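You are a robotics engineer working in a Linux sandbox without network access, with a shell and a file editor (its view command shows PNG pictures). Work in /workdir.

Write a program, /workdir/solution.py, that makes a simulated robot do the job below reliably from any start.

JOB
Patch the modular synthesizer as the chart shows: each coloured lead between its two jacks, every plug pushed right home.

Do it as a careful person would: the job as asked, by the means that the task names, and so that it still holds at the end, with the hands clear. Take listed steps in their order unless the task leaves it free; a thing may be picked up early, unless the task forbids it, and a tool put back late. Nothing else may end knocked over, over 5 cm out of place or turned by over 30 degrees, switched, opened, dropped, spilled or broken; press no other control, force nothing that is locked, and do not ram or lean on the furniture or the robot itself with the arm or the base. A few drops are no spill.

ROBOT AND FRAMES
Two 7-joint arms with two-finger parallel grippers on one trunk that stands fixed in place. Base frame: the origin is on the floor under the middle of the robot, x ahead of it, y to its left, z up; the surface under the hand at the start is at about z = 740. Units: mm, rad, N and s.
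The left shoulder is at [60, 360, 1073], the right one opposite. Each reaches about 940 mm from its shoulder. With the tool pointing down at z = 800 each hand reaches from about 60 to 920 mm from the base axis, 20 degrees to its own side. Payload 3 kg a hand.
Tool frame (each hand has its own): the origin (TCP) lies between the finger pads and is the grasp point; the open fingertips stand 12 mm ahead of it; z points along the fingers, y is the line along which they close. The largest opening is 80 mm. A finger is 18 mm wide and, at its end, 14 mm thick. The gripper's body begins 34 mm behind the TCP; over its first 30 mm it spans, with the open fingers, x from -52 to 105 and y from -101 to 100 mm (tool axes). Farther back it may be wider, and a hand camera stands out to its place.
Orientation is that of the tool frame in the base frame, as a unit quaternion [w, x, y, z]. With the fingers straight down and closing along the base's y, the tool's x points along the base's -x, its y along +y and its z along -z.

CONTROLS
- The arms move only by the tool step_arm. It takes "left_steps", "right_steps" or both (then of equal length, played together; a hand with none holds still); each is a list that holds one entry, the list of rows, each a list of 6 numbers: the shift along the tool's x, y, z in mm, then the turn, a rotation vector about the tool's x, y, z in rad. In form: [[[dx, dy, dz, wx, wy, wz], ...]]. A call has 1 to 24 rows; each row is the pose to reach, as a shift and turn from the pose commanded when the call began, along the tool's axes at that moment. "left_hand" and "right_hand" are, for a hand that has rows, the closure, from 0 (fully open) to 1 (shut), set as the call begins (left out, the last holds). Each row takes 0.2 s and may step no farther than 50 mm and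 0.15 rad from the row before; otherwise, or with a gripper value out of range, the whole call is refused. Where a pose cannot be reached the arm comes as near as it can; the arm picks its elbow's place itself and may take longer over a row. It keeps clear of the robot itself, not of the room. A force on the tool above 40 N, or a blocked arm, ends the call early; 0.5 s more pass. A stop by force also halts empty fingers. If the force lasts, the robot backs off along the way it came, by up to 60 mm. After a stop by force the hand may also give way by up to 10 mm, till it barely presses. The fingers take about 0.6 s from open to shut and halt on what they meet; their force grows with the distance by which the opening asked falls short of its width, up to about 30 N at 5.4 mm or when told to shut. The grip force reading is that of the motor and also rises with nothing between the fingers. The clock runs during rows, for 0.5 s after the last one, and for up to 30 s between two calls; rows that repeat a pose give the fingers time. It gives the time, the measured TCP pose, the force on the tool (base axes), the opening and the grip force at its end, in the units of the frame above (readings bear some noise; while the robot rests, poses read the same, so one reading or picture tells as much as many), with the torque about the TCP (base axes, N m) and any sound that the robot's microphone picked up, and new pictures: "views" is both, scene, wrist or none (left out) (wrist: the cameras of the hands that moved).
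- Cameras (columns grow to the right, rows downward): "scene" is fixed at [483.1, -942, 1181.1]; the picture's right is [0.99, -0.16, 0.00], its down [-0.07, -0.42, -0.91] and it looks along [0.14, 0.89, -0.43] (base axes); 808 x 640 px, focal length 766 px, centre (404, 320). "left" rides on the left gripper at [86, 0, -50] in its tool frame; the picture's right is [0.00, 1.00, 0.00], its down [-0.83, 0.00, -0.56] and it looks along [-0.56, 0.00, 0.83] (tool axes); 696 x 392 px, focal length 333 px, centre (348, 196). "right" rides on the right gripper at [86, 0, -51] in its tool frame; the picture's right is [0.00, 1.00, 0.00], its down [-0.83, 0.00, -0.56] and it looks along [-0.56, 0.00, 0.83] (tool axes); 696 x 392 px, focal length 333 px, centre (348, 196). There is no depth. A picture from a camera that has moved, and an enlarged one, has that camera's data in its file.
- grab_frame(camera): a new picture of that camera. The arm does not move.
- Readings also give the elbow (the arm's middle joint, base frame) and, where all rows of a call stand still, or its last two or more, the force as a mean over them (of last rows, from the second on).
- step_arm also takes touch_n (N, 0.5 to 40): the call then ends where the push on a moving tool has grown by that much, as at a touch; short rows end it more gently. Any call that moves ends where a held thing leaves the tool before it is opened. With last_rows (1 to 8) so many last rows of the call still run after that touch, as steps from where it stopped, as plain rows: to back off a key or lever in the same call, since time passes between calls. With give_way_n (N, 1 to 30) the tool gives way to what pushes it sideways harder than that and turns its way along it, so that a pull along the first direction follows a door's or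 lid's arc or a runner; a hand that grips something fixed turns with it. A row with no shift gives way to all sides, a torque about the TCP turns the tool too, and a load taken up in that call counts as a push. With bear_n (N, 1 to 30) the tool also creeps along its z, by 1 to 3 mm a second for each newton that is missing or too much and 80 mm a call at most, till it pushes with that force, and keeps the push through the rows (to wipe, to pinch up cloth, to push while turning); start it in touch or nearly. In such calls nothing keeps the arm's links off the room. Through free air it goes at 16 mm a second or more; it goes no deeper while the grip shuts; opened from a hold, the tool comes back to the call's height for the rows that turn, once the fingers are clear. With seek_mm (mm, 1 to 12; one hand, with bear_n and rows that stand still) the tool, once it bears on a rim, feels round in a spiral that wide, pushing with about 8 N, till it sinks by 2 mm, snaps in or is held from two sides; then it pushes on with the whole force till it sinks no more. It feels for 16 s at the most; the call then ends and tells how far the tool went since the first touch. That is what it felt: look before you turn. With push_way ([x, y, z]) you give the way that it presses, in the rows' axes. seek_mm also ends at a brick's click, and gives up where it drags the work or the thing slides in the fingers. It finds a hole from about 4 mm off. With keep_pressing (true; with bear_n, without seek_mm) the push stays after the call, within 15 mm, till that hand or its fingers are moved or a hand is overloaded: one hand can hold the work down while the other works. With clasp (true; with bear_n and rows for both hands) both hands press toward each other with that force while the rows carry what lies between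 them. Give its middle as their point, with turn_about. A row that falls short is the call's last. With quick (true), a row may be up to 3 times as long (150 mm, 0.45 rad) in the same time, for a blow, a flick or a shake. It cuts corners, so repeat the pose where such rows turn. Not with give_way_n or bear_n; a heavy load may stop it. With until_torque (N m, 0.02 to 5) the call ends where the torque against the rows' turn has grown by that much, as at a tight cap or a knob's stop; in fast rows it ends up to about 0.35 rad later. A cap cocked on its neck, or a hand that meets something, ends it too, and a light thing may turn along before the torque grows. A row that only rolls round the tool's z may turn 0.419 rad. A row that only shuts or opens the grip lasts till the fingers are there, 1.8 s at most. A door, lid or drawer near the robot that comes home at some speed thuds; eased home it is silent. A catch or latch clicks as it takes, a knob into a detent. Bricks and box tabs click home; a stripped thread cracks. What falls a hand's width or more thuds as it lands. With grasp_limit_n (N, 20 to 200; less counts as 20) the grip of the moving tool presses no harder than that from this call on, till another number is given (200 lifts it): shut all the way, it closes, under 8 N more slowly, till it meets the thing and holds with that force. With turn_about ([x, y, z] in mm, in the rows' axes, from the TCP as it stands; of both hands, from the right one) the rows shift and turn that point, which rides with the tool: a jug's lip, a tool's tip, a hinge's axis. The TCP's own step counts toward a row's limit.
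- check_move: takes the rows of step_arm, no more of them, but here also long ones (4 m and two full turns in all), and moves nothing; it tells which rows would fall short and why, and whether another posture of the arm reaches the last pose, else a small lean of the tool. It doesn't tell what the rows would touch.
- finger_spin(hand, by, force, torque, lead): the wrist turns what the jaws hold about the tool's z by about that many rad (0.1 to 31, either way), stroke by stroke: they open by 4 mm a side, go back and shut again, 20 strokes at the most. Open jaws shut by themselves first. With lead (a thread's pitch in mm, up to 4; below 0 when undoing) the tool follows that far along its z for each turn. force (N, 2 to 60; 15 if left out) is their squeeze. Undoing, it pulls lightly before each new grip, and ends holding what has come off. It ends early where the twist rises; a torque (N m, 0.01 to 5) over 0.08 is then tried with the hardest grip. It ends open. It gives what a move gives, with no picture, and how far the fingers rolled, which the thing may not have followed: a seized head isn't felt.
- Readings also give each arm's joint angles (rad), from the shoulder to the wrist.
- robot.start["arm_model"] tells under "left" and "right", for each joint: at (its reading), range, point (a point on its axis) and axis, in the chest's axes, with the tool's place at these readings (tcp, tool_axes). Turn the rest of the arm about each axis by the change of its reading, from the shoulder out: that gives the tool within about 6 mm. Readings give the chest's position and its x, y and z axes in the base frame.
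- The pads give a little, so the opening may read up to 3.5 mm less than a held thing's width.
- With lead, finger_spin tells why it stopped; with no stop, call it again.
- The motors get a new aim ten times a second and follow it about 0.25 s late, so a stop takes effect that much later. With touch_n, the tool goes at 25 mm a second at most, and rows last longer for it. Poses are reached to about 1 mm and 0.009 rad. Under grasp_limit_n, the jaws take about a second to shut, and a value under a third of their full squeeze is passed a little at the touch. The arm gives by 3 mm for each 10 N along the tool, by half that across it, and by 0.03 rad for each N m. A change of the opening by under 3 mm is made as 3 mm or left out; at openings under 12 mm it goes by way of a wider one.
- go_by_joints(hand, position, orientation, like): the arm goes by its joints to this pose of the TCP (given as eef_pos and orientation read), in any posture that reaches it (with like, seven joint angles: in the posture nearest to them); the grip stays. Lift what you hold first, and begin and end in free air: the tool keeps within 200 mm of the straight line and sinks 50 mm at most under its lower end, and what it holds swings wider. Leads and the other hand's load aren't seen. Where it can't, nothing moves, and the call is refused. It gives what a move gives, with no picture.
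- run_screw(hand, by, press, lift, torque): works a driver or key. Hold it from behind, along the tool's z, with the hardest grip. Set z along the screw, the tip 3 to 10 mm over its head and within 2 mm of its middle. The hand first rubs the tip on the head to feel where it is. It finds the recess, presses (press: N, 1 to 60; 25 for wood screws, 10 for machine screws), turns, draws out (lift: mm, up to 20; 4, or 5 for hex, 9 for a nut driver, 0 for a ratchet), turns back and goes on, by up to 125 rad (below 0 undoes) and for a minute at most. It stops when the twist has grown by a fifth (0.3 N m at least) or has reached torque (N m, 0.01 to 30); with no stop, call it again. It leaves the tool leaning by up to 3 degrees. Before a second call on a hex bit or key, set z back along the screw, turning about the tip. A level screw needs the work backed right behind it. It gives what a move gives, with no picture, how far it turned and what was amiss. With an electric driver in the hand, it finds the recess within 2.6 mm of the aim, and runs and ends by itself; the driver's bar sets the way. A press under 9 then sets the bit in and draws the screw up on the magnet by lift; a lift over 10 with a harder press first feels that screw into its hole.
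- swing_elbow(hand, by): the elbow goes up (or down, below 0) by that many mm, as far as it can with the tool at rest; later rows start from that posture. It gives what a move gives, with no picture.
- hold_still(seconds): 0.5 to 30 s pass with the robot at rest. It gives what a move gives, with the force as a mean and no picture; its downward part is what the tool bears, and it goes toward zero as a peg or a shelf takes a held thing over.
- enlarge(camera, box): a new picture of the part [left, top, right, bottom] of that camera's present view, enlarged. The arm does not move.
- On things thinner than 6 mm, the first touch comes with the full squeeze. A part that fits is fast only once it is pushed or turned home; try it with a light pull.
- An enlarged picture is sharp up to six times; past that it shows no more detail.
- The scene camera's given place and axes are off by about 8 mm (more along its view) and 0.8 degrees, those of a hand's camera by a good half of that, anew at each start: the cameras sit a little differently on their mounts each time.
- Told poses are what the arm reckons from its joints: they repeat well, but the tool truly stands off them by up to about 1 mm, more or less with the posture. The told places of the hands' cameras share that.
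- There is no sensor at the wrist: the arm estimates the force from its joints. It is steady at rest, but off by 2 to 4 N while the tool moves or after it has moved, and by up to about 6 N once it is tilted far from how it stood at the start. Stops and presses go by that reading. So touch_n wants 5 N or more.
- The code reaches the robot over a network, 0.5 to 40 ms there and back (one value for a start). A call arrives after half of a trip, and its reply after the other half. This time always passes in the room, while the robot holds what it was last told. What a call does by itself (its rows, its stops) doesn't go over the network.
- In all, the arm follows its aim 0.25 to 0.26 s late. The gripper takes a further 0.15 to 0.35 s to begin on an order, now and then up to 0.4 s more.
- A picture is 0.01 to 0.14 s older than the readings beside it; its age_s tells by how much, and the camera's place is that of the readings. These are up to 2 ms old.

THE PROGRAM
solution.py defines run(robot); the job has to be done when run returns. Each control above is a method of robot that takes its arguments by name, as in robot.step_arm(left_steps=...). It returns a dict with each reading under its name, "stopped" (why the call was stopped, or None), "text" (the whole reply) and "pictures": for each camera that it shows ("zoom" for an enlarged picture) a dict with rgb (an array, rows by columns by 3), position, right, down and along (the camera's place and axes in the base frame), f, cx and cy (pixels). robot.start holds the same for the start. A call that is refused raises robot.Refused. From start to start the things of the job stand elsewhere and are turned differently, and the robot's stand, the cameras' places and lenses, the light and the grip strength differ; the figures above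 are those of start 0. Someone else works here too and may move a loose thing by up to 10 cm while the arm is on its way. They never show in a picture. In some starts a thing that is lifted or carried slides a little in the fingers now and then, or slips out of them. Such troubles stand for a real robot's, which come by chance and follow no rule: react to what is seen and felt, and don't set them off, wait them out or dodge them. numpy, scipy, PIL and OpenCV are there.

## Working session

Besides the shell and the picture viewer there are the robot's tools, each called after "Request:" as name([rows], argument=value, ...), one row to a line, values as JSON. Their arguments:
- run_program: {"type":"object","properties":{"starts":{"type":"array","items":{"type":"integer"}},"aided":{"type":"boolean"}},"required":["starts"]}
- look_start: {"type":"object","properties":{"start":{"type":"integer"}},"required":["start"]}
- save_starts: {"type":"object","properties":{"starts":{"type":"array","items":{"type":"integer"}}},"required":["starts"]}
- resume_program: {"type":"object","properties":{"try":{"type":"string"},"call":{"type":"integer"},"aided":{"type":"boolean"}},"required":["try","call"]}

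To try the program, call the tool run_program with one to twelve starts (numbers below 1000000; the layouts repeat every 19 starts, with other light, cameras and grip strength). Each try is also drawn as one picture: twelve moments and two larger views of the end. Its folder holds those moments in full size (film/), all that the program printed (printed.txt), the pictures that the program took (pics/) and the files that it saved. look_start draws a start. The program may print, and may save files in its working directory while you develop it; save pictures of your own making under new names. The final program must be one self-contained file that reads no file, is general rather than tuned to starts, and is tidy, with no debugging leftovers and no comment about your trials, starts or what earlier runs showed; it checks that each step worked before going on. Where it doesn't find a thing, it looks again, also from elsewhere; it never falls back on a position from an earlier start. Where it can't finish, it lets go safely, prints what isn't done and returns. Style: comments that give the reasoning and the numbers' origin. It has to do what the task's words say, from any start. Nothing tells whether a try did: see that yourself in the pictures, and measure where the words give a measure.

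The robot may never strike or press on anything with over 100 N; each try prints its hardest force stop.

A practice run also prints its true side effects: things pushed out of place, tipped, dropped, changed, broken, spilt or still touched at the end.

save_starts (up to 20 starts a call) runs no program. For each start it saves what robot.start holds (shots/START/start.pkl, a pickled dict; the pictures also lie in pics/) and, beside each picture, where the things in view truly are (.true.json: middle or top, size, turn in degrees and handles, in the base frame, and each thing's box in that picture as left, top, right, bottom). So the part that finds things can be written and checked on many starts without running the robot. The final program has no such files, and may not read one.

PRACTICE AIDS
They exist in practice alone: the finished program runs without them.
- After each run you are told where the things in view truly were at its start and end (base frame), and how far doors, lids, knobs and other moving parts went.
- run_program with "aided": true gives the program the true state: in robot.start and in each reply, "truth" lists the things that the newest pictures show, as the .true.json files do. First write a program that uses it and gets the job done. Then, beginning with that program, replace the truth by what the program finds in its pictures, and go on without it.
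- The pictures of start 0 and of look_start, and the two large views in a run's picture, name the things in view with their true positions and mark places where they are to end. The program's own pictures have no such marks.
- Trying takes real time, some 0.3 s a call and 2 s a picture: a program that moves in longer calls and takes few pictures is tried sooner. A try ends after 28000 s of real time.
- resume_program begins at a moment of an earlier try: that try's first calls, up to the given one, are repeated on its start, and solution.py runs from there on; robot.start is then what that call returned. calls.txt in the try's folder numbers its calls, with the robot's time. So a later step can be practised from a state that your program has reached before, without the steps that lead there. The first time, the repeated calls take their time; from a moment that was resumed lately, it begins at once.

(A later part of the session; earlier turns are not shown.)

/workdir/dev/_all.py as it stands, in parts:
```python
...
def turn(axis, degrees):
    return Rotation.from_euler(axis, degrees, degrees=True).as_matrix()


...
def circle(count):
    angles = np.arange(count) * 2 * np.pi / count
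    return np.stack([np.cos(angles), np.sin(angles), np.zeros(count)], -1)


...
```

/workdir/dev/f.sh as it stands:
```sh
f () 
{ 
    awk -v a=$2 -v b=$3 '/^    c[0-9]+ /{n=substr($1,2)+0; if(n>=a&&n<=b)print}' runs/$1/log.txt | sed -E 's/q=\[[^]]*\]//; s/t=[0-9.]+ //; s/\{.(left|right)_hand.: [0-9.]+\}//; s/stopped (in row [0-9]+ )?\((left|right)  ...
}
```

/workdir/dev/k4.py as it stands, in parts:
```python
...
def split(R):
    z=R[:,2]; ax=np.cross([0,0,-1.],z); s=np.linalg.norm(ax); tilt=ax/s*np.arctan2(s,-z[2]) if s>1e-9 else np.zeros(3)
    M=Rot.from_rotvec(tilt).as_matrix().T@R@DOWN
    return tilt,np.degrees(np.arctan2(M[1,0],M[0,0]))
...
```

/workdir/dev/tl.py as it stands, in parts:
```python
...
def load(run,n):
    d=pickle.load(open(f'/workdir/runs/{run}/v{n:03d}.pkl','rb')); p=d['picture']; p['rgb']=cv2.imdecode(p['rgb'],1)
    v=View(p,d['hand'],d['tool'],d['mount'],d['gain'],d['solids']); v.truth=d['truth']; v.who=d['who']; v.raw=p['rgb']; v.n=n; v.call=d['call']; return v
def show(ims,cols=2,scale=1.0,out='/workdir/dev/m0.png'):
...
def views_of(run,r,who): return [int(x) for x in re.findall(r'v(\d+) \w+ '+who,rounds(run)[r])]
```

```bash
cd /workdir; . dev/f.sh; f 020_start4 678 712; ls runs/020_start11 | head -50; ls runs/020_start11/*.jpg; ls runs/020_start4/*.jpg; cat dev/tl.py; cat dev/dbg.py
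```

```text
 c679 look_from L p=[686.7 203.8 986.2] F=[-0.3 -0.7 1.3] op=0.0 ey=358 {'left_hand': 1.0, 'right_hand': 1.0} 
 c679 look_from R p=[ 681.3 -206. 986.5] F=[-0.2 -0.5 -0.9] op=0.0 ey=-331 {'left_hand': 1.0, 'right_hand': 1.0} 
 c680 look_from L p=[ 633.5 259.8 1050.8] F=[-0.9 -0.3 1.2] op=0.0 ey=347 {'left_hand': 1.0, 'right_hand': 1.0} 
 c680 look_from R p=[ 633.4 -260.5 1049.9] F=[ 1.2 -2.4 -0.5] op=0.0 ey=-327 {'left_hand': 1.0, 'right_hand': 1.0} 
 c683 unwind R p=[ 429.9 -469.8 1150. ] F=[ 0.5 -0.7 0.6] op=0.0 ey=-311 {'hand': 'right'} 
 c684 reach_over L p=[ 666.1 222.8 1006.1] F=[ 0.3 -1.4 1.1] op=22.1 ey=363 
 c685 reach_over L p=[697.6 185.8 962.9] F=[ 0.5 -2.3 1.7] op=22.1 ey=379 
 c686 reach_over L p=[727.4 186.7 872.5] F=[-1. -0.6 1.1] op=22.1 ey=383 
 c687 unplug L p=[726.7 185.3 817.9] F=[-1.2 -1.7 2.5] op=22.1 ey=378 {'touch_n': 10} 
 c688 unplug L p=[726.7 185.5 818. ] F=[-0.9 -0.5 2.6] op=10.1 ey=378 
 c689 unplug L p=[724.6 181.8 844.1] F=[ -0.8 -9.9 -19.1] op=9.9 ey=379 
 c690 lift L p=[ 724.6 186.2 1086.9] F=[ 0.7 -2. -23.1] op=2.6 ey=373 
 c691 lift L p=[ 576.5 181.3 1084.3] F=[ 0.7 -2.6 -22.2] op=2.6 ey=312 
 c692 trail L p=[ 398.9 200. 1086.9] F=[ 1.7 -2. -20.4] op=2.6 ey=286 
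 c693 trail L p=[ 407. 199.6 1025.1] F=[ -5.6 2. -12.8] op=2.6 ey=285 
 c694 trail L p=[518.1 194.8 917.7] F=[ -2.8 1.4 -14.8] op=2.6 ey=347 
 c695 insert L p=[728. 188.1 898.8] F=[ -2. 5.2 -15.2] op=2.6 ey=402 
 c697 insert L p=[726.7 187.4 849.1] F=[ -3.5 9.4 -11.8] op=2.6 ey=401 
 c700 lift L p=[ 725.3 180.7 1085.8] F=[ 0.4 -4.7 -21.9] op=2.6 ey=389 
 c701 lift L p=[ 576.4 188.3 1085.2] F=[ 2.3 -2.9 -21.7] op=2.6 ey=292 
 c702 unwind L p=[ 515.8 -80. 1084.9] F=[ -1.2 -1.1 -17.6] op=2.6 ey=263 {'hand': 'left'} 
 c703 put_down L p=[516.8 219.9 806.2] F=[-0.4 -1.5 1.7] op=2.6 ey=314 ['heard: pop, thud'] 
 c704 put_down L p=[517.5 219.9 802.1] F=[-1. -0.4 2.2] op=2.6 ey=313 {'touch_n': 6} TOUCH
 c705 put_down L p=[516.3 219.7 802.3] F=[ 0.6 -0.8 1.4] op=29.6 ey=313 
 c706 put_down L p=[466.4 220.2 785.6] F=[ 0.8 -0.8 0.2] op=59.5 ey=310 
 c707 put_down L p=[465.5 219.4 961.1] F=[-0.2 0.1 -0.1] op=59.5 ey=347 
 c708 unwind L p=[ 430. 421.9 1150.4] F=[ 0.1 -1.2 0.5] op=59.5 ey=307 {'hand': 'left'} 
 c709 look_from L p=[ 584.5 285.1 1035. ] F=[-0.7 -2.3 1. ] op=0.0 ey=349 {'left_hand': 1.0, 'right_hand': 1.0} 
 c709 look_from R p=[ 578.9 -310.5 1035.8] F=[-0.8 -2.5 0.2] op=0.0 ey=-351 {'left_hand': 1.0, 'right_hand': 1.0} 
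 c710 look_from L p=[740.1 147.9 922.4] F=[-0.7 -1.7 1.9] op=0.0 ey=339 {'left_hand': 1.0, 'right_hand': 1.0} 
 c710 look_from R p=[ 726.9 -151.1 922.4] F=[ 0.3 -0.9 -0.7] op=0.0 ey=-341 {'left_hand': 1.0, 'right_hand': 1.0} 
calls.txt
film
film.png
log.txt
pics
printed.txt
s0049_trouble.jpg
s0088_trouble.jpg
s0147_trouble.jpg
s0195_trouble.jpg
s0247_trouble.jpg
s0285_trouble.jpg
s0316_trouble.jpg
s0352_trouble.jpg
s0423_insert.jpg
s0541_insert.jpg
s0635_trouble.jpg
s0707_insert.jpg
s0721_trouble.jpg
s0740_trouble.jpg
s0759_trouble.jpg
s0778_trouble.jpg
solution.py
state0024.pkl
state0061.pkl
state0102.pkl
state0155.pkl
state0203.pkl
state0254.pkl
state0295.pkl
state0320.pkl
state0362.pkl
state0423.pkl
state0446.pkl
state0465.pkl
state0484.pkl
state0503.pkl
state0546.pkl
state0565.pkl
state0584.pkl
state0603.pkl
state0622.pkl
state0643.pkl
state0707.pkl
state0727.pkl
state0746.pkl
state0765.pkl
v000.pkl
v001.pkl
v002.pkl
runs/020_start11/s0049_trouble.jpg
runs/020_start11/s0088_trouble.jpg
runs/020_start11/s0147_trouble.jpg
runs/020_start11/s0195_trouble.jpg
runs/020_start11/s0247_trouble.jpg
runs/020_start11/s0285_trouble.jpg
runs/020_start11/s0316_trouble.jpg
runs/020_start11/s0352_trouble.jpg
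runs/020_start11/s0423_insert.jpg
runs/020_start11/s0541_insert.jpg
runs/020_start11/s0635_trouble.jpg
runs/020_start11/s0707_insert.jpg
runs/020_start11/s0721_trouble.jpg
runs/020_start11/s0740_trouble.jpg
runs/020_start11/s0759_trouble.jpg
runs/020_start11/s0778_trouble.jpg
runs/020_start4/s0076_insert.jpg
runs/020_start4/s0125_insert.jpg
runs/020_start4/s0141_trouble.jpg
runs/020_start4/s0199_insert.jpg
runs/020_start4/s0248_insert.jpg
runs/020_start4/s0312_insert.jpg
runs/020_start4/s0374_insert.jpg
runs/020_start4/s0426_insert.jpg
runs/020_start4/s0473_insert.jpg
runs/020_start4/s0527_insert.jpg
runs/020_start4/s0577_insert.jpg
runs/020_start4/s0663_insert.jpg
runs/020_start4/s0699_trouble.jpg
runs/020_start4/s0773_trouble.jpg
runs/020_start4/s0812_trouble.jpg
runs/020_start4/s0851_trouble.jpg
runs/020_start4/s0890_trouble.jpg
runs/020_start4/s0929_trouble.jpg
runs/020_start4/s0968_trouble.jpg
runs/020_start4/s1007_trouble.jpg
runs/020_start4/s1046_trouble.jpg
runs/020_start4/s1085_trouble.jpg
runs/020_start4/s1124_trouble.jpg
import pickle,glob,time,sys,os
src=''.join(open(f).read() for f in sorted(glob.glob('/workdir/src/[a-z]_*.py')))
open('/workdir/dev/_all.py','w').write(src)
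sys.path.insert(0,'/workdir/dev')
from _all import *
np.set_printoptions(precision=2, suppress=True, linewidth=170)
def old(s,n,gain=None,mount=np.zeros(6)):
    p=pickle.load(open(f'/workdir/runs/008_start{s}/p{n:03d}.pkl','rb'))
    v=View(p,p['cam'],p['pose_'+p['cam']],mount,white_balance(p['rgb']) if gain is None else gain); v.truth=p['truth']; return v
def load(run,n):
    d=pickle.load(open(f'/workdir/runs/{run}/v{n:03d}.pkl','rb')); p=d['picture']; p['rgb']=cv2.imdecode(p['rgb'],1)
    v=View(p,d['hand'],d['tool'],d['mount'],d['gain'],d['solids']); v.truth=d['truth']; v.who=d['who']; v.raw=p['rgb']; v.n=n; v.call=d['call']; return v
def show(ims,cols=2,scale=1.0,out='/workdir/dev/m0.png'):
    L=[]
    for im in ims:
        if isinstance(im,View):
            t=f'{getattr(im,"n","")} {getattr(im,"who","")} {im.hand}'; im=np.clip(getattr(im,'draw',im.rgb),0,255).astype(np.uint8).copy()
            im=cv2.resize(im,None,fx=scale,fy=scale,interpolation=cv2.INTER_AREA); cv2.putText(im,t,(4,14),0,.45,(255,255,0),1,cv2.LINE_AA)
        else: im=cv2.resize(np.clip(im,0,255).astype(np.uint8),None,fx=scale,fy=scale,interpolation=cv2.INTER_AREA)
        L.append(im)
    h=max(i.shape[0] for i in L); w=max(i.shape[1] for i in L); M=np.zeros((h*(-(-len(L)//cols)),w*cols,3),np.uint8)
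    for k,i in enumerate(L): M[k//cols*h:k//cols*h+i.shape[0],k%cols*w:k%cols*w+i.shape[1]]=i
    cv2.imwrite(out,M[...,::-1])
def mark(v,pts,col=(255,255,255),r=1):
    if not hasattr(v,'draw'): v.draw=np.clip(v.rgb,0,255).astype(np.uint8).copy()
    for u in v.project(np.array(pts).reshape(-1,3)):
        if np.abs(u).max()<5000: cv2.circle(v.draw,(int(round(u[0])),int(round(u[1]))),r,col,-1 if r<3 else 1)
def markplug(v,p):
    pts,nr=outline(v.place,p); s=v.shows(pts+nr); mark(v,pts[s]); mark(v,pts[~s],(255,0,255)); mark(v,[p.tip],(0,255,255),2)
import re
def rounds(run): return open(f'/workdir/runs/{run}/log.txt').read().split('== round')
def views_of(run,r,who): return [int(x) for x in re.findall(r'v(\d+) \w+ '+who,rounds(run)[r])]


# ============================================================================ development only
import pickle, time, traceback
np.set_printoptions(precision=1, suppress=True, linewidth=250, legacy="1.25")
_count = itertools.count()
_view, _call, _run = Arms.view, Arms.call, run
_log = open("log.txt", "w")
def log(*a): print(*a, file=_log, flush=True)
def _dbg_view(self, hand, picture):
    v = _view(self, hand, picture)
    v.n = next(_count)
    p = dict(picture); p["rgb"] = cv2.imencode(".jpg", np.asarray(p["rgb"]), [cv2.IMWRITE_JPEG_QUALITY, 98, cv2.IMWRITE_JPEG_SAMPLING_FACTOR, cv2.IMWRITE_JPEG_SAMPLING_FACTOR_444])[1]
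    who = [f.name for f in traceback.extract_stack()[:-1] if f.name not in ("look", "enlarge", "<listcomp>", "look_from")][-1]
    job = globals().get("_job")
    pickle.dump(dict(picture=p, hand=hand, tool=v.tool, mount=self.mount[hand], gain=self.gain[hand], solids=v.solids,
                     panel=job and job.panel and (job.panel.origin, job.panel.yaw), colour=job and job.colour,
                     truth=self.state.get("truth"), who=who, call=getattr(self, "calls", 0)), open(f"v{v.n:03d}.pkl", "wb"))
    log(f"    v{v.n:03d} {hand} {who} f={v.f:.0f}")
    return v
def _dbg_call(self, control, **kw):
    self.calls = getattr(self, "calls", 0) + 1
    r = _call(self, control, **kw)
    if control not in ("grab_frame", "enlarge"):
        who = [f.name for f in traceback.extract_stack()[:-1] if f.name not in ("go", "move", "step", "grip", "by_joints")][-1]
        opts = {k: (round(v, 2) if isinstance(v, float) else v) for k, v in kw.items() if not k.endswith("_steps") and k not in ("push_way", "like", "position", "orientation")}
        heard = [l for l in r["text"].split("\n") if l.startswith("heard") or "since the first touch" in l]
        for h in HANDS:
            if h + "_steps" in kw or kw.get("hand") == h:
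                log(f"    c{self.calls} t={r['time_s']} {who} {h[0].upper()} p={np.array(r[h+'_eef_pos'])} F={np.array(r[h+'_wrist_force'])} op={r[h+'_opening']}"
                    f" q={np.array(r[h+'_joint angles'])} ey={r[h+'_elbow'][1]:.0f} {opts or ''} {heard or ''} {(r['stopped'] or '')[:130]}")
    return r
Arms.view, Arms.call = _dbg_view, _dbg_call
def snap(tag=""):
    p = _job.arms.call("grab_frame", camera="scene")["pictures"]["scene"]
    cv2.imwrite(f"s{_job.arms.calls:04d}_{tag}.jpg", np.asarray(p["rgb"])[..., ::-1])
def _after(name):
    f = getattr(Job, name)
    def g(self, *a, **k):
        r = f(self, *a, **k); snap(name); return r
    g.__name__ = name; setattr(Job, name, g)
_advance = Job.advance
class _Stop(BaseException): pass
def _dbg_advance(self, colours):
    self.rounds = getattr(self, "rounds", 0) + 1
    if self.rounds > MAX_ROUNDS: raise _Stop()
    pickle.dump(dict(panel=(self.panel.origin, self.panel.yaw), plan=self.plan, wall=self.arms.wall, chart=self.chart, seated=self.seated, tries=self.tries, freed=self.freed, mount=self.arms.mount, gain=self.arms.gain),
                open(f"state{self.arms.calls:04d}.pkl", "wb"))
    log(f"== round {self.rounds} after call {self.arms.calls}, real {time.time() - _t0:.0f} s, cpu {time.process_time():.0f} s, seated {sorted(self.seated)}")
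    return _advance(self, colours)
Job.advance = _dbg_advance
_init = Job.__init__
def _dbg_init(self, robot):
    global _job
    _init(self, robot); _job = self
Job.__init__ = _dbg_init
MAX_ROUNDS = 99
def run(robot):
    global _t0
    _t0 = time.time()
    try:
        _run(robot)
    except _Stop:
        pass
    except BaseException:
        log(traceback.format_exc()); print("CRASH", traceback.format_exc()[-300:])
    log("END seated", sorted(_job.seated), f"real {time.time() - _t0:.0f} s")
    print("seated", len(_job.seated))
```

```bash
cd /workdir/dev; cat > t11.py <<'E'
from tl import *
r='/workdir/runs/'
ims=[cv2.imread(r+f)[100:560,50:760,::-1] for f in sys.argv[1:]]
show(ims,2,1.0)
E
python3 t11.py 020_start11/s0049_trouble.jpg 020_start11/s0088_trouble.jpg 020_start11/s0147_trouble.jpg 020_start4/s0663_insert.jpg 020_start4/s0699_trouble.jpg 020_start4/s0773_trouble.jpg; cp m0.png m1.png
python3 - <<'E'
from tl import *
run='020_start11'
ids=views_of(run,1,'survey')+views_of(run,1,'aim')+views_of(run,2,'survey')[:2]
print(ids)
show([load(run,n) for n in ids],2,1.0)
E
```

```text
[18, 19, 20, 21, 22, 23]
```

View /workdir/dev/m1.png

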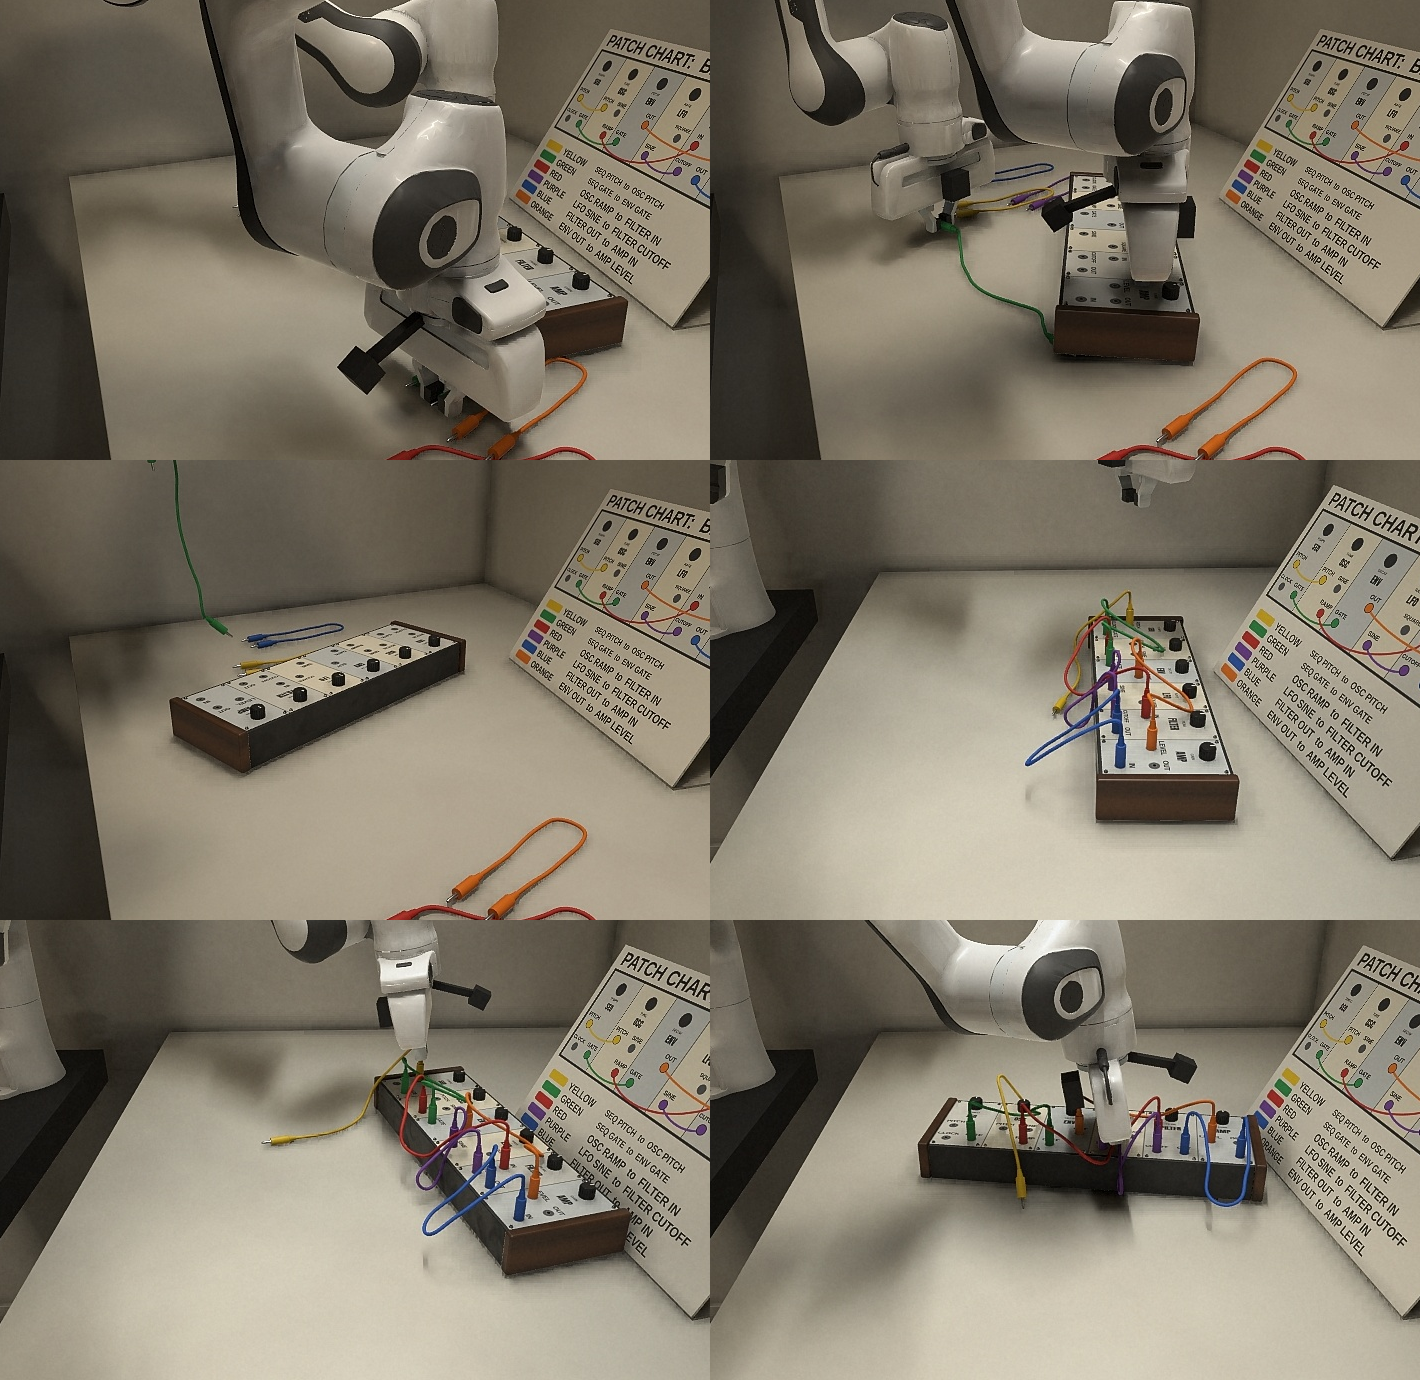

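View /workdir/dev/m0.png

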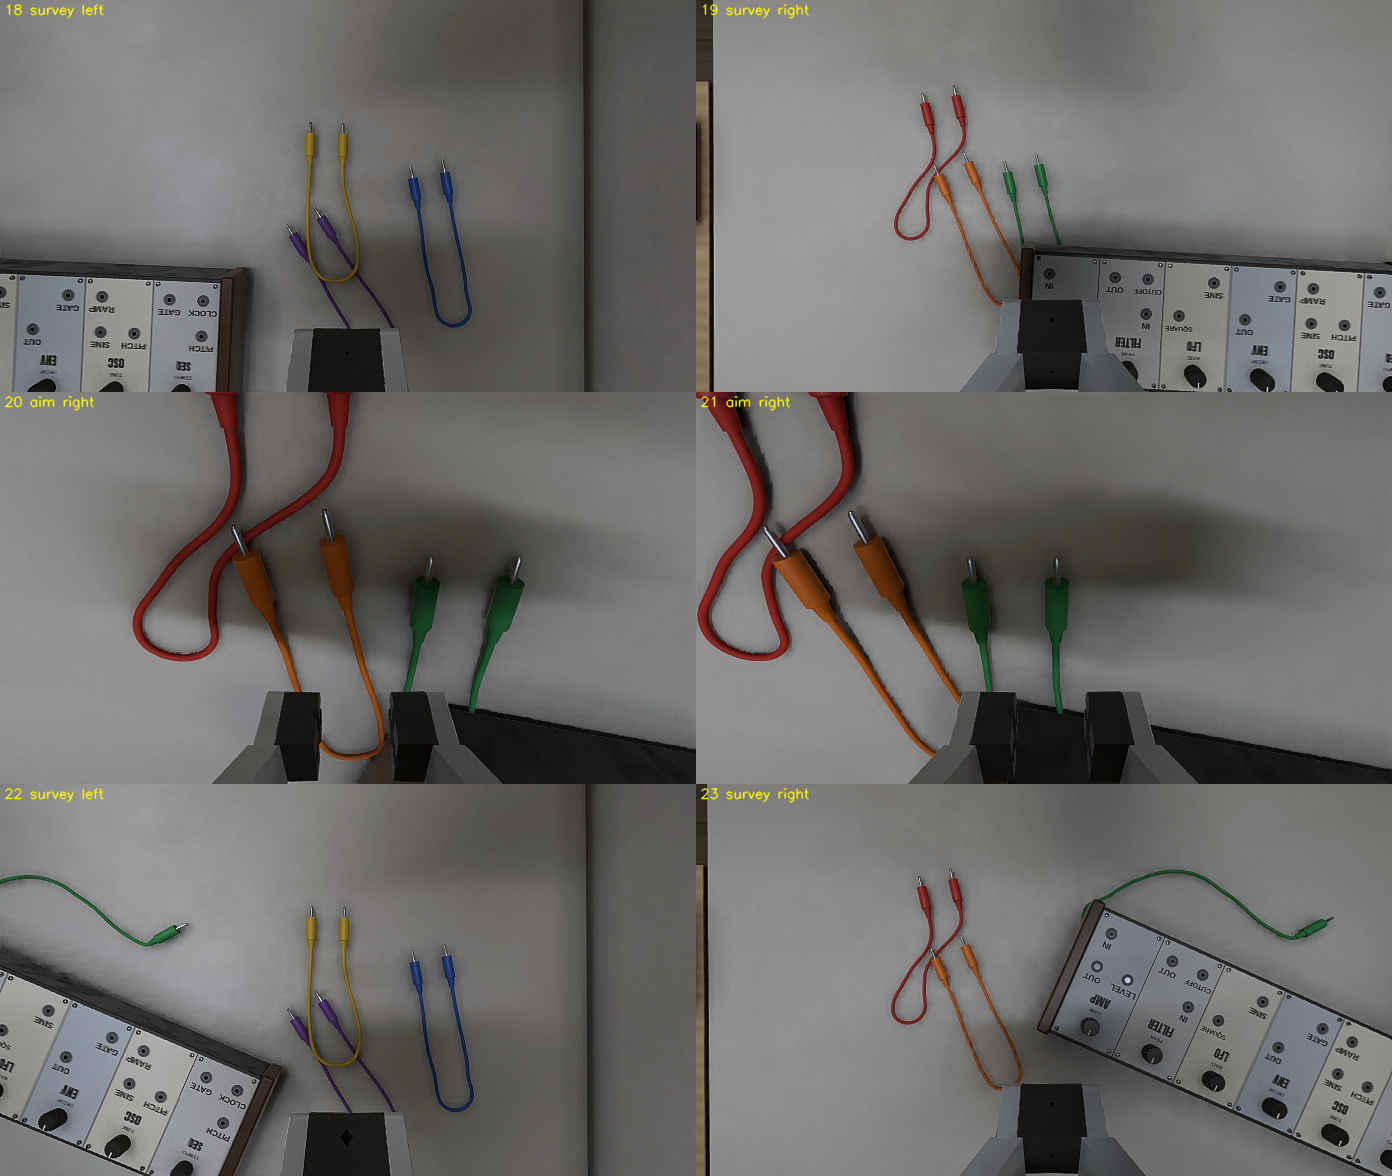

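```bash
cd /workdir; for d in runs/020_start*; do grep -B2 -H "passed its limit" $d/log.txt | sed -E 's/q=\[[^]]*\]//; s/runs.020_//; s/.log.txt//; s/ +/ /g' | cut -c1-230 | grep -v TROUBLE; done; sed -n '/^ *4[5-9]/p' runs/020_start11/calls.txt | head -8 | cut -c1-400
```

```text
start11- c46 t=71.0 press L p=[750.5 -6.1 803.1] F=[ 0.7 0.8 14.1] op=0.0 ey=244 
start11- c47 t=71.9 press L p=[750.5 -6.1 803.1] F=[-0.1 1.2 15.6] op=0.0 ey=244 
start11: c48 t=72.8 draw_out R p=[ 562.1 -308.2 752.5] F=[-2.4 0.2 7.2] op=10.3 ey=-397 stopped in row 2 (left hand): the force on the tool passed its limit at 40 N (the readings are from after the stop); the commanded
--
start11- c85 t=143.9 press R p=[ 626.4 -172.5 810.7] F=[ 0.6 -3.3 16.9] op=0.0 ey=-364 
start11- c86 t=145.2 draw_out L p=[525.5 67.5 765.8] F=[ 1.5 -0.1 0.5] op=10.3 ey=299 
start11: c87 t=147.5 draw_out L p=[474.5 158.7 766.2] F=[1.6 0.2 1.9] op=10.3 ey=331 stopped in row 9 (right hand): the force on the tool passed its limit at 40 N (the readings are from after the stop); the commande
start13- c311 t=534.7 touch_down R p=[ 393. -108.4 755. ] F=[-0.8 0.3 1.8] op=20.0 ey=-282 {'touch_n': 6} 
start13- c312 t=536.8 touch_down R p=[ 392.6 -108.9 752.2] F=[-1.3 0.8 6.3] op=19.8 ey=-280 {'touch_n': 6} 
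start13: c313 t=537.9 pick R p=[ 392. -110.1 752.3] F=[ 0.1 -0.5 1.3] op=10.3 ey=-280 {'right_hand': 1.0} stopped in row 1 (right hand): the force on the tool passed its limit at 40 N (the readings are from after the stop); the co
--
start13- c609 t=1063.7 touch_down R p=[ 567.2 -317.7 754.9] F=[-0.6 -0.9 1.4] op=20.0 ey=-408 {'touch_n': 6} 
start13- c610 t=1065.8 touch_down R p=[ 567.2 -317.5 752.2] F=[-1.6 -1.2 6.4] op=20.0 ey=-409 {'touch_n': 6} 
start13: c611 t=1066.9 pick R p=[ 567.7 -317.7 752.2] F=[-0.2 0.2 1.5] op=4.0 ey=-409 {'right_hand': 1.0} stopped in row 1 (right hand): the force on the tool passed its limit at 40 N (the readings are from after the stop); the co
start19- c37 t=54.4 touch_down L p=[503.2 166.2 754.8] F=[-0.4 0.5 1. ] op=20.0 ey=336 {'touch_n': 6} 
start19- c38 t=56.3 touch_down L p=[504.3 166. 752.4] F=[-1.4 1.7 5.1] op=19.9 ey=335 {'touch_n': 6} 
start19: c39 t=57.3 pick L p=[504.2 166.2 752.4] F=[-0.6 1.4 1.3] op=10.2 ey=335 {'left_hand': 1.0} stopped in row 1 (left hand): the force on the tool passed its limit at 40 N (the readings are from after the stop); the commanded
--
start19- c413 t=757.3 press R p=[660.1 -1.7 804.2] F=[-0.8 -1.8 10. ] op=0.0 ey=-280 
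start19- c414 t=758.2 press R p=[660.1 -1.7 804.2] F=[ 1. -1.6 11.4] op=0.0 ey=-280 
start19: c415 t=759.2 press R p=[660.5 -1.8 804.4] F=[2. 0.3 1.5] op=9.9 ey=-280 stopped in row 2 (right hand): the force on the tool passed its limit at 45 N (the readings are from after the stop); the commande
--
start19- c482 t=894.3 press L p=[553.2 60.8 820.4] F=[-2.7 1.4 21.3] op=10.2 ey=123 
start19- c483 t=895.2 press L p=[553. 61. 819.9] F=[-1.1 1.6 24.1] op=10.2 ey=122 
start19: c484 t=896.6 press L p=[553.2 61.1 817.7] F=[1.3 1.7 3.3] op=10.4 ey=122 ['heard: snap'] stopped in row 2 (left hand): the force on the tool passed its limit at 40 N (the readings are from after the stop); the commanded
start21- v062 right insert f=653
start21- c258 t=491.2 insert R p=[678.2 -89.3 837.3] F=[-0.9 0.6 -0.7] op=10.4 ey=-326 
start21: c259 t=493.9 insert R p=[678.5 -89.3 804.6] F=[-1.8 1.2 -1.2] op=10.4 ey=-322 {'bear_n': 12, 'seek_mm': 7} stopped in row 4 (right hand): the force on the tool passed its limit at 40 N (the readings are from after the sto
start25- c409 t=713.0 touch_down R p=[ 574.9 -346.9 754.7] F=[0.2 1. 0.9] op=19.9 ey=-374 {'touch_n': 6} 
start25- c410 t=715.1 touch_down R p=[ 574.9 -347.8 752.3] F=[-0.1 0.1 4.8] op=19.9 ey=-375 {'touch_n': 6} 
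start25: c411 t=716.1 pick R p=[ 574.8 -348. 752.5] F=[-0.1 -0.5 0. ] op=10.3 ey=-375 {'right_hand': 1.0} stopped in row 1 (right hand): the force on the tool passed its limit at 40 N (the readings are from after the stop); the co
start4- c138 t=237.3 touch_down L p=[606. 420.6 755.2] F=[-0.6 -0.6 1.6] op=20.0 ey=438 {'touch_n': 6} 
start4- c139 t=239.5 touch_down L p=[605.9 420.8 752.4] F=[-2.3 0.1 5.9] op=20.0 ey=439 {'touch_n': 6} 
start4: c140 t=240.5 pick L p=[605.8 420.7 752.4] F=[-0.8 -0.9 0.4] op=10.4 ey=438 {'left_hand': 1.0} stopped in row 1 (left hand): the force on the tool passed its limit at 40 N (the readings are from after the stop); the command
45 70.0 s step_arm
46 71.0 s step_arm
47 71.9 s step_arm
48 72.8 s step_arm
49 72.8 s grab_frame
450 896.2 s step_arm
451 896.2 s grab_frame
452 898.8 s step_arm
```

```bash
cd /workdir; ls shots | head -30; python3 - <<'E'
import json,glob
f=glob.glob('/workdir/shots/11/pics/*scene*.true.json')[0]
d=json.load(open(f))
for t in (d if isinstance(d,list) else d.get('things',d)):
    s=json.dumps(t)
    if 'plug' not in s or 'green' in s: print(s[:330])
E
grep -H PANEL runs/020*/log.txt | cut -c1-80; ls runs | tr '\n' ' '
```

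```text
0
1
10
11
12
13
14
15
16
17
18
2
3
4
5
6
7
8
9
{"name": "blue patch lead", "centre": [670.0, 377.0, 743.0], "corners": [[592.0, 383.0, 745.0], [599.0, 345.0, 745.0], [737.0, 377.0, 742.0], [730.0, 405.0, 742.0]], "top_z": 745.0, "box": [318, 263, 394, 283]}
{"name": "yellow patch lead", "centre": [622.0, 244.0, 746.0], "corners": [[549.0, 258.0, 745.0], [548.0, 220.0, 745.0], [677.0, 230.0, 750.0], [675.0, 270.0, 747.0]], "top_z": 750.0, "box": [313, 288, 394, 312]}
{"name": "purple patch lead", "centre": [713.0, 273.0, 743.0], "corners": [[639.0, 250.0, 745.0], [659.0, 217.0, 745.0], [772.0, 293.0, 742.0], [753.0, 319.0, 742.0]], "top_z": 745.0, "box": [368, 275, 430, 301]}
{"name": "green patch lead", "centre": [665.0, -265.0, 743.0], "corners": [[588.0, -263.0, 745.0], [596.0, -300.0, 745.0], [726.0, -264.0, 742.0], [721.0, -237.0, 742.0]], "top_z": 745.0, "box": [494, 448, 587, 489]}
{"name": "green plug", "centre": [565.0, -269.0, 746.0], "size": [11.0, 11.0, 50.0], "yaw": 103.0, "tilt": 90, "foot_top_z": [740.0, 751.0], "box": [454, 466, 495, 488]}
{"name": "green plug", "centre": [574.0, -306.0, 746.0], "size": [11.0, 11.0, 50.0], "yaw": 103.0, "tilt": 90, "foot_top_z": [740.0, 751.0], "box": [480, 485, 522, 508]}
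{"name": "orange patch lead", "centre": [660.0, -329.0, 743.0], "corners": [[584.0, -341.0, 745.0], [598.0, -376.0, 745.0], [721.0, -318.0, 742.0], [707.0, -290.0, 742.0]], "top_z": 745.0, "box": [531, 458, 637, 535]}
{"name": "red patch lead", "centre": [579.0, -404.0, 743.0], "corners": [[516.0, -398.0, 745.0], [631.0, -441.0, 742.0], [642.0, -417.0, 742.0], [507.0, -361.0, 745.0]], "top_z": 745.0, "box": [467, 545, 651, 584]}
runs/020_start1/log.txt:PANEL [590.9  37.8 791.6] 5.778063162541441 {'left': (ar
runs/020_start11/log.txt:PANEL [682.  -71.3 792.8] -2.98948914534804 {'left': (a
runs/020_start13/log.txt:PANEL [613.2  35.5 792. ] -0.7479779472333133 {'left': 
runs/020_start19/log.txt:PANEL [607.   -1.4 792.5] 1.2181869189993701 {'left': (
runs/020_start21/log.txt:PANEL [680.9  -6.1 793. ] -1.2776747001488131 {'left': 
runs/020_start25/log.txt:PANEL [674.6  -3.  792. ] -9.698185456795914 {'left': (
runs/020_start29/log.txt:PANEL [736.3  -1.2 792.1] -3.8267599564495085 {'left': 
runs/020_start33/log.txt:PANEL [689.  -67.5 792. ] -1.127711261173306 {'left': (
runs/020_start4/log.txt:PANEL [683.9   0.4 792.5] -2.4067252497814433 {'left': (
runs/020_start7/log.txt:PANEL [622.9  33.5 792.5] 0.20781520990233773 {'left': (
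runs/020_start8/log.txt:PANEL [607.  -58.6 791.7] 1.1763456324287649 {'left': (a
runs/020_start9/log.txt:PANEL [656.6  52.1 792.1] -3.390077217844897 {'left': (a
002_start0 003_start0 004_start0 005_start0 006_start0 007_start0 008_start0 008_start11 008_start12 008_start18 008_start6 008_start7 009_start0 009_start1 009_start10 009_start11 009_start2 009_start3 009_start4 009_start5 009_start6 009_start7 009_start8 009_start9 010_start0 011_start2 011_start3 012_start1 013_start0 013_start10 013_start12 013_start2 013_start3 013_start5 014_start0 015_start0 016_start0 016_start10 016_start12 016_start2 016_start3 016_start5 017_start0 017_start10 017_start12 017_start14 017_start17 017_start2 017_start3 017_start5 017_start6 017_start9 018_start3 019_start5 020_start1 020_start11 020_start13 020_start19 020_start21 020_start25 020_start29 020_start33 020_start4 020_start7 020_start8 020_start9 
```

```bash
cd /workdir/dev; cat > t12.py <<'E'
from tl import *
import json
P={0:(607,-2,1),1:(591,33,6),2:(680,-6,-1),3:(608,-11,2),4:(688,1,-2),5:(656,-56,1),6:(674,-3,-10),7:(623,34,0),8:(608,-56,1),9:(657,49,-3),10:(737,-1,-4),11:(682,-71,-3),12:(674,-63,0),13:(607,34,0),14:(689,-67,-1),15:(663,51,0),16:(612,-45,-12),17:(687,-68,13),18:(595,-20,0)}
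col=dict(red=(255,0,0),orange=(255,140,0),yellow=(220,200,0),green=(0,160,0),blue=(0,0,255),purple=(160,0,200))
ims=[]
for s in range(19):
    im=np.full((260,460,3),255,np.uint8); px=lambda p:(int(230-p[1]*.42),int(250-(p[0]-350)*.42))
    x,y,yaw=P[s]; R=turn('z',yaw)[:2,:2]
    c=[px(np.array([x,y])+R@q) for q in ((-24,218),(112,218),(112,-218),(-24,-218))]
    cv2.polylines(im,[np.array(c)],True,(0,0,0))
    seen={}
    for f in glob.glob(f'/workdir/shots/{s}/pics/*.true.json'):
        d=json.load(open(f))
        for t in (d if isinstance(d,list) else d.get('things',d)): seen[(t['name'],tuple(t.get('centre',t.get('top',[0]))))]=t
    for t in seen.values():
        k=t['name'].split()[0]
        if 'lead' in t['name']:
            q=t['corners']; cv2.polylines(im,[np.array([px(p) for p in (q[0],q[3],q[2],q[1])])],False,col[k],1)
            if max(p[2] for p in q)>770: cv2.circle(im,px(t['centre']),5,col[k],-1)
        elif 'plug' in t['name']: cv2.circle(im,px(t['centre']),2,col[k],-1)
        elif s==11: print(t)
    cv2.putText(im,str(s),(5,20),0,.7,(0,0,0),2); cv2.rectangle(im,(0,0),(459,259),(0,0,0))
    ims.append(im)
show(ims,4,1.0)
E
python3 t12.py
```

```text
(no output)
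```

View /workdir/dev/m0.png

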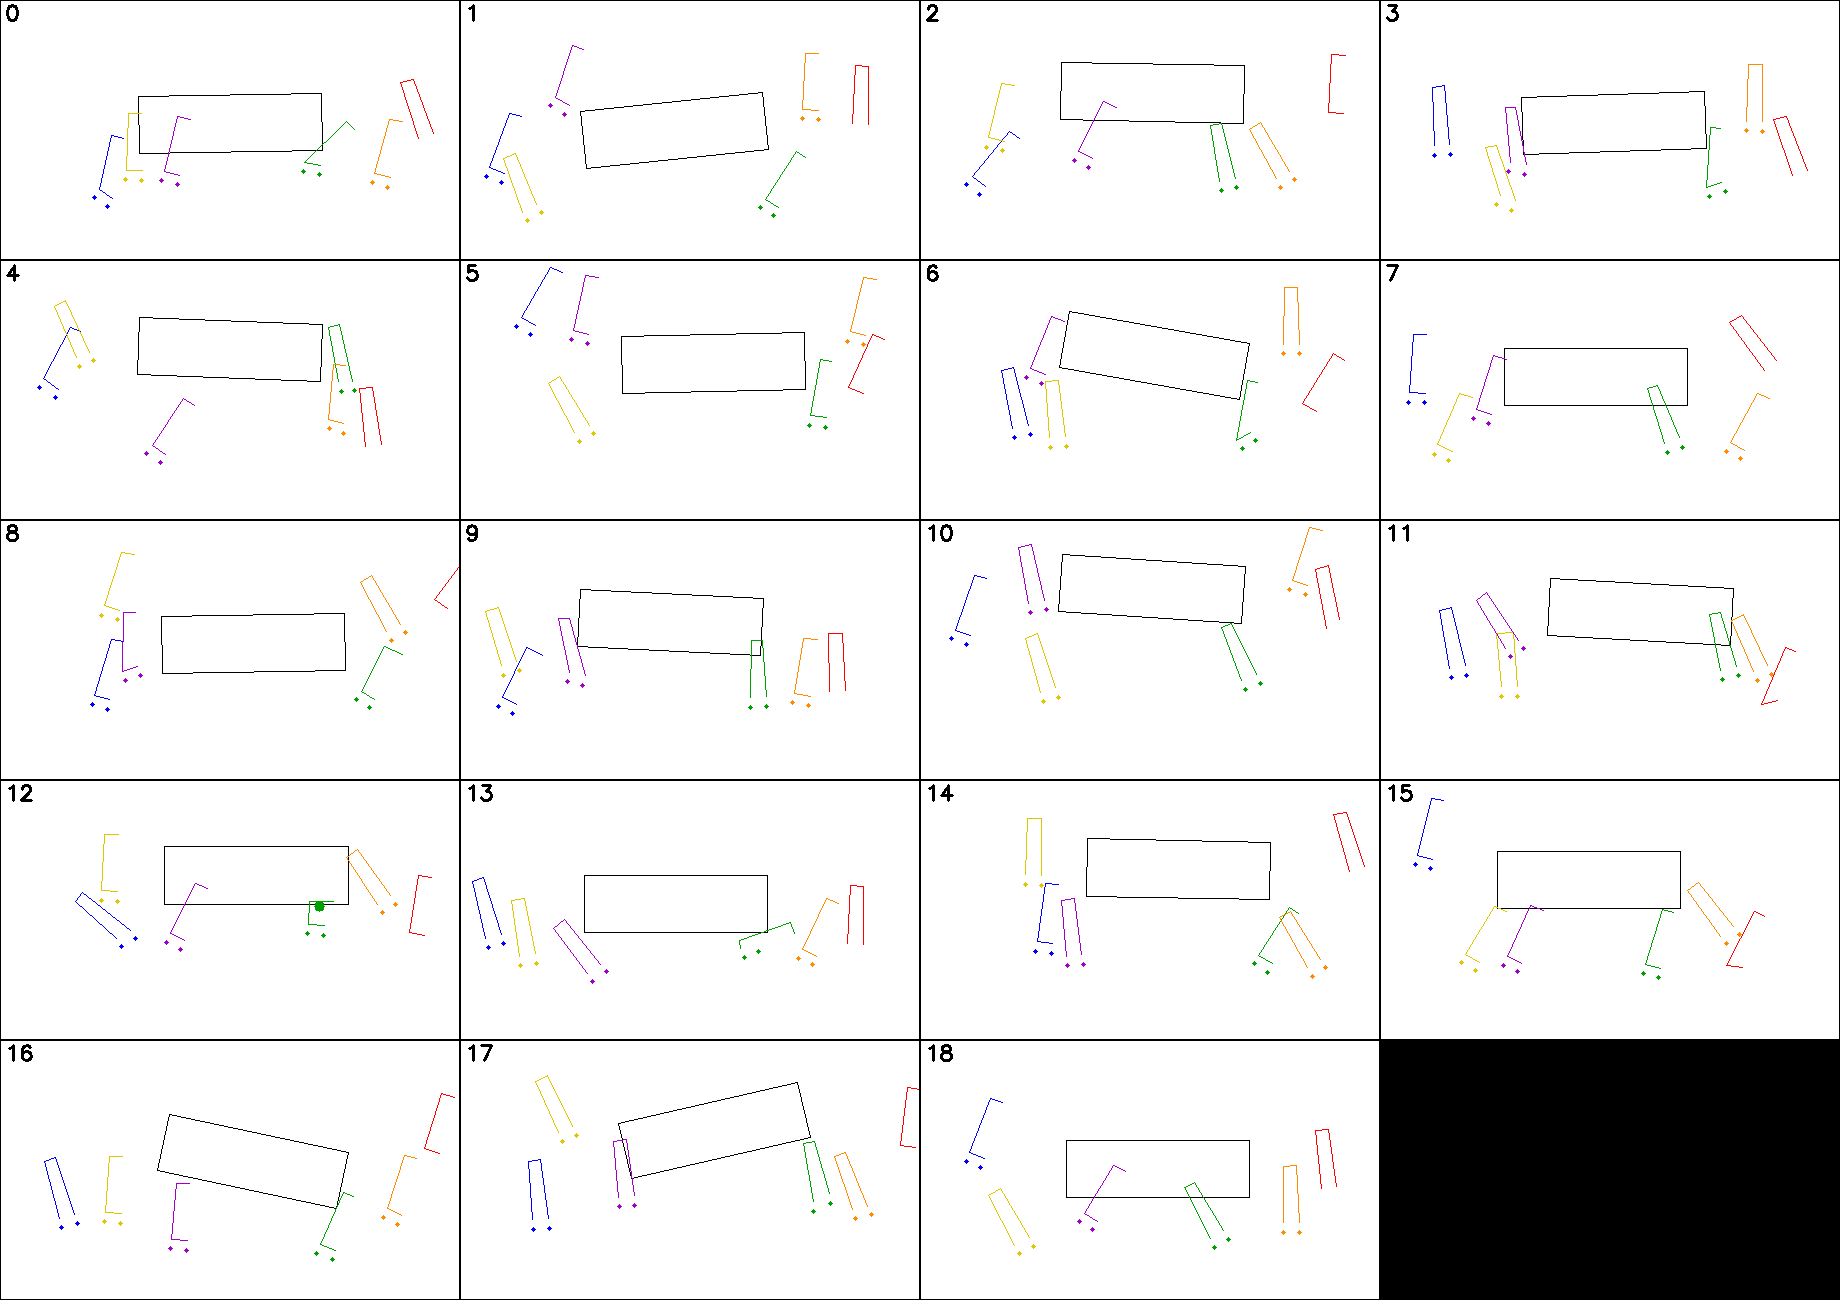

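```bash
cd /workdir/dev; python3 - <<'E'
from tl import *
a=cv2.imread('/workdir/runs/020_start4/s0699_trouble.jpg')[230:470,400:720,::-1]
b=cv2.imread('/workdir/runs/020_start11/s0088_trouble.jpg')[300:500,280:560,::-1]
c=cv2.imread('/workdir/runs/020_start11/s0147_trouble.jpg')[240:440,200:540,::-1]
d=load('020_start11',21).rgb[240:392,230:500]
show([cv2.resize(x,None,fx=2.6,fy=2.6,interpolation=cv2.INTER_CUBIC)*k for x,k in ((a,1.0),(b,1.5),(c,1.5),(d,2.))],2,1.0)
E
cd ..; grep -n "PIN\|pinned True" runs/020_*/log.txt | cut -c1-150
```

```text
runs/020_start11/log.txt:40:ROUND green anchor None jack 1 ('right', array([ 563.5, -308. ,  746.3]), -167, 0, True) pinned True
runs/020_start11/log.txt:85:ROUND green anchor None jack 6 ('left', array([526.6,  64.7, 746.3]), 118, 0, True) pinned True
runs/020_start11/log.txt:127:ROUND green anchor None jack 6 ('left', array([388.3, 225.4, 746.3]), 132, 0, True) pinned True
runs/020_start13/log.txt:42:ROUND green anchor None jack 1 ('right', array([ 511.7, -134. ,  745.4]), -156, 0, True) pinned True
runs/020_start19/log.txt:42:ROUND purple anchor None jack 11 ('left', array([504. , 166.5, 746. ]), 166, 0, True) pinned True
runs/020_start19/log.txt:65:ROUND purple anchor None jack 11 ('left', array([494.5, 128.4, 746. ]), 164, 0, True) pinned True
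runs/020_start19/log.txt:209:ROUND green anchor None jack 1 ('right', array([ 516.3, -209.6,  746. ]), 170, 0, True) pinned True
runs/020_start19/log.txt:461:ROUND yellow anchor None jack 3 ('left', array([506.8, 248.8, 746. ]), 178, 0, True) pinned True
runs/020_start21/log.txt:42:ROUND green anchor None jack 1 ('right', array([ 487.3, -210. ,  746.4]), -169, 0, True) pinned True
runs/020_start21/log.txt:235:ROUND purple anchor None jack 11 ('left', array([536.4, 151.2, 746.4]), 153, 0, True) pinned True
runs/020_start25/log.txt:46:ROUND green anchor None jack 1 ('right', array([ 486.5, -225.3,  745.5]), -147, 0, True) pinned True
runs/020_start25/log.txt:611:ROUND yellow anchor None jack 2 ('right', array([500.7, 173. , 745.5]), -168, 0, True) pinned True
runs/020_start29/log.txt:38:ROUND green anchor None jack 1 ('right', array([ 545.1, -267.1,  745.6]), -156, 0, True) pinned True
runs/020_start29/log.txt:418:ROUND orange anchor None jack 7 ('right', array([ 757.7, -365.4,  745.5]), 163, 0, True) pinned True
runs/020_start33/log.txt:694:ROUND orange anchor None jack None ('right', array([ 490.5, -337.4,  742. ]), -110, 0, False) pinned True
runs/020_start7/log.txt:42:ROUND green anchor None jack 1 ('right', array([ 477.1, -140. ,  746. ]), -159, 0, True) pinned True
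runs/020_start7/log.txt:171:ROUND purple anchor None jack 11 ('left', array([545.9, 292.9, 746. ]), 162, 0, True) pinned True
runs/020_start7/log.txt:537:ROUND orange anchor None jack None ('right', array([ 551.9, -324.5,  742.5]), -22, 0, False) pinned True
runs/020_start8/log.txt:392:ROUND orange anchor None jack 7 ('right', array([ 648.7, -390.1,  745.2]), -152, 0, True) pinned True
runs/020_start9/log.txt:42:ROUND purple anchor None jack 11 ('left', array([540.9, 258.6, 745.5]), 167, 0, True) pinned True
runs/020_start9/log.txt:170:ROUND green anchor None jack 1 ('right', array([ 489.6, -183.4,  745.5]), -179, 0, True) pinned True
```

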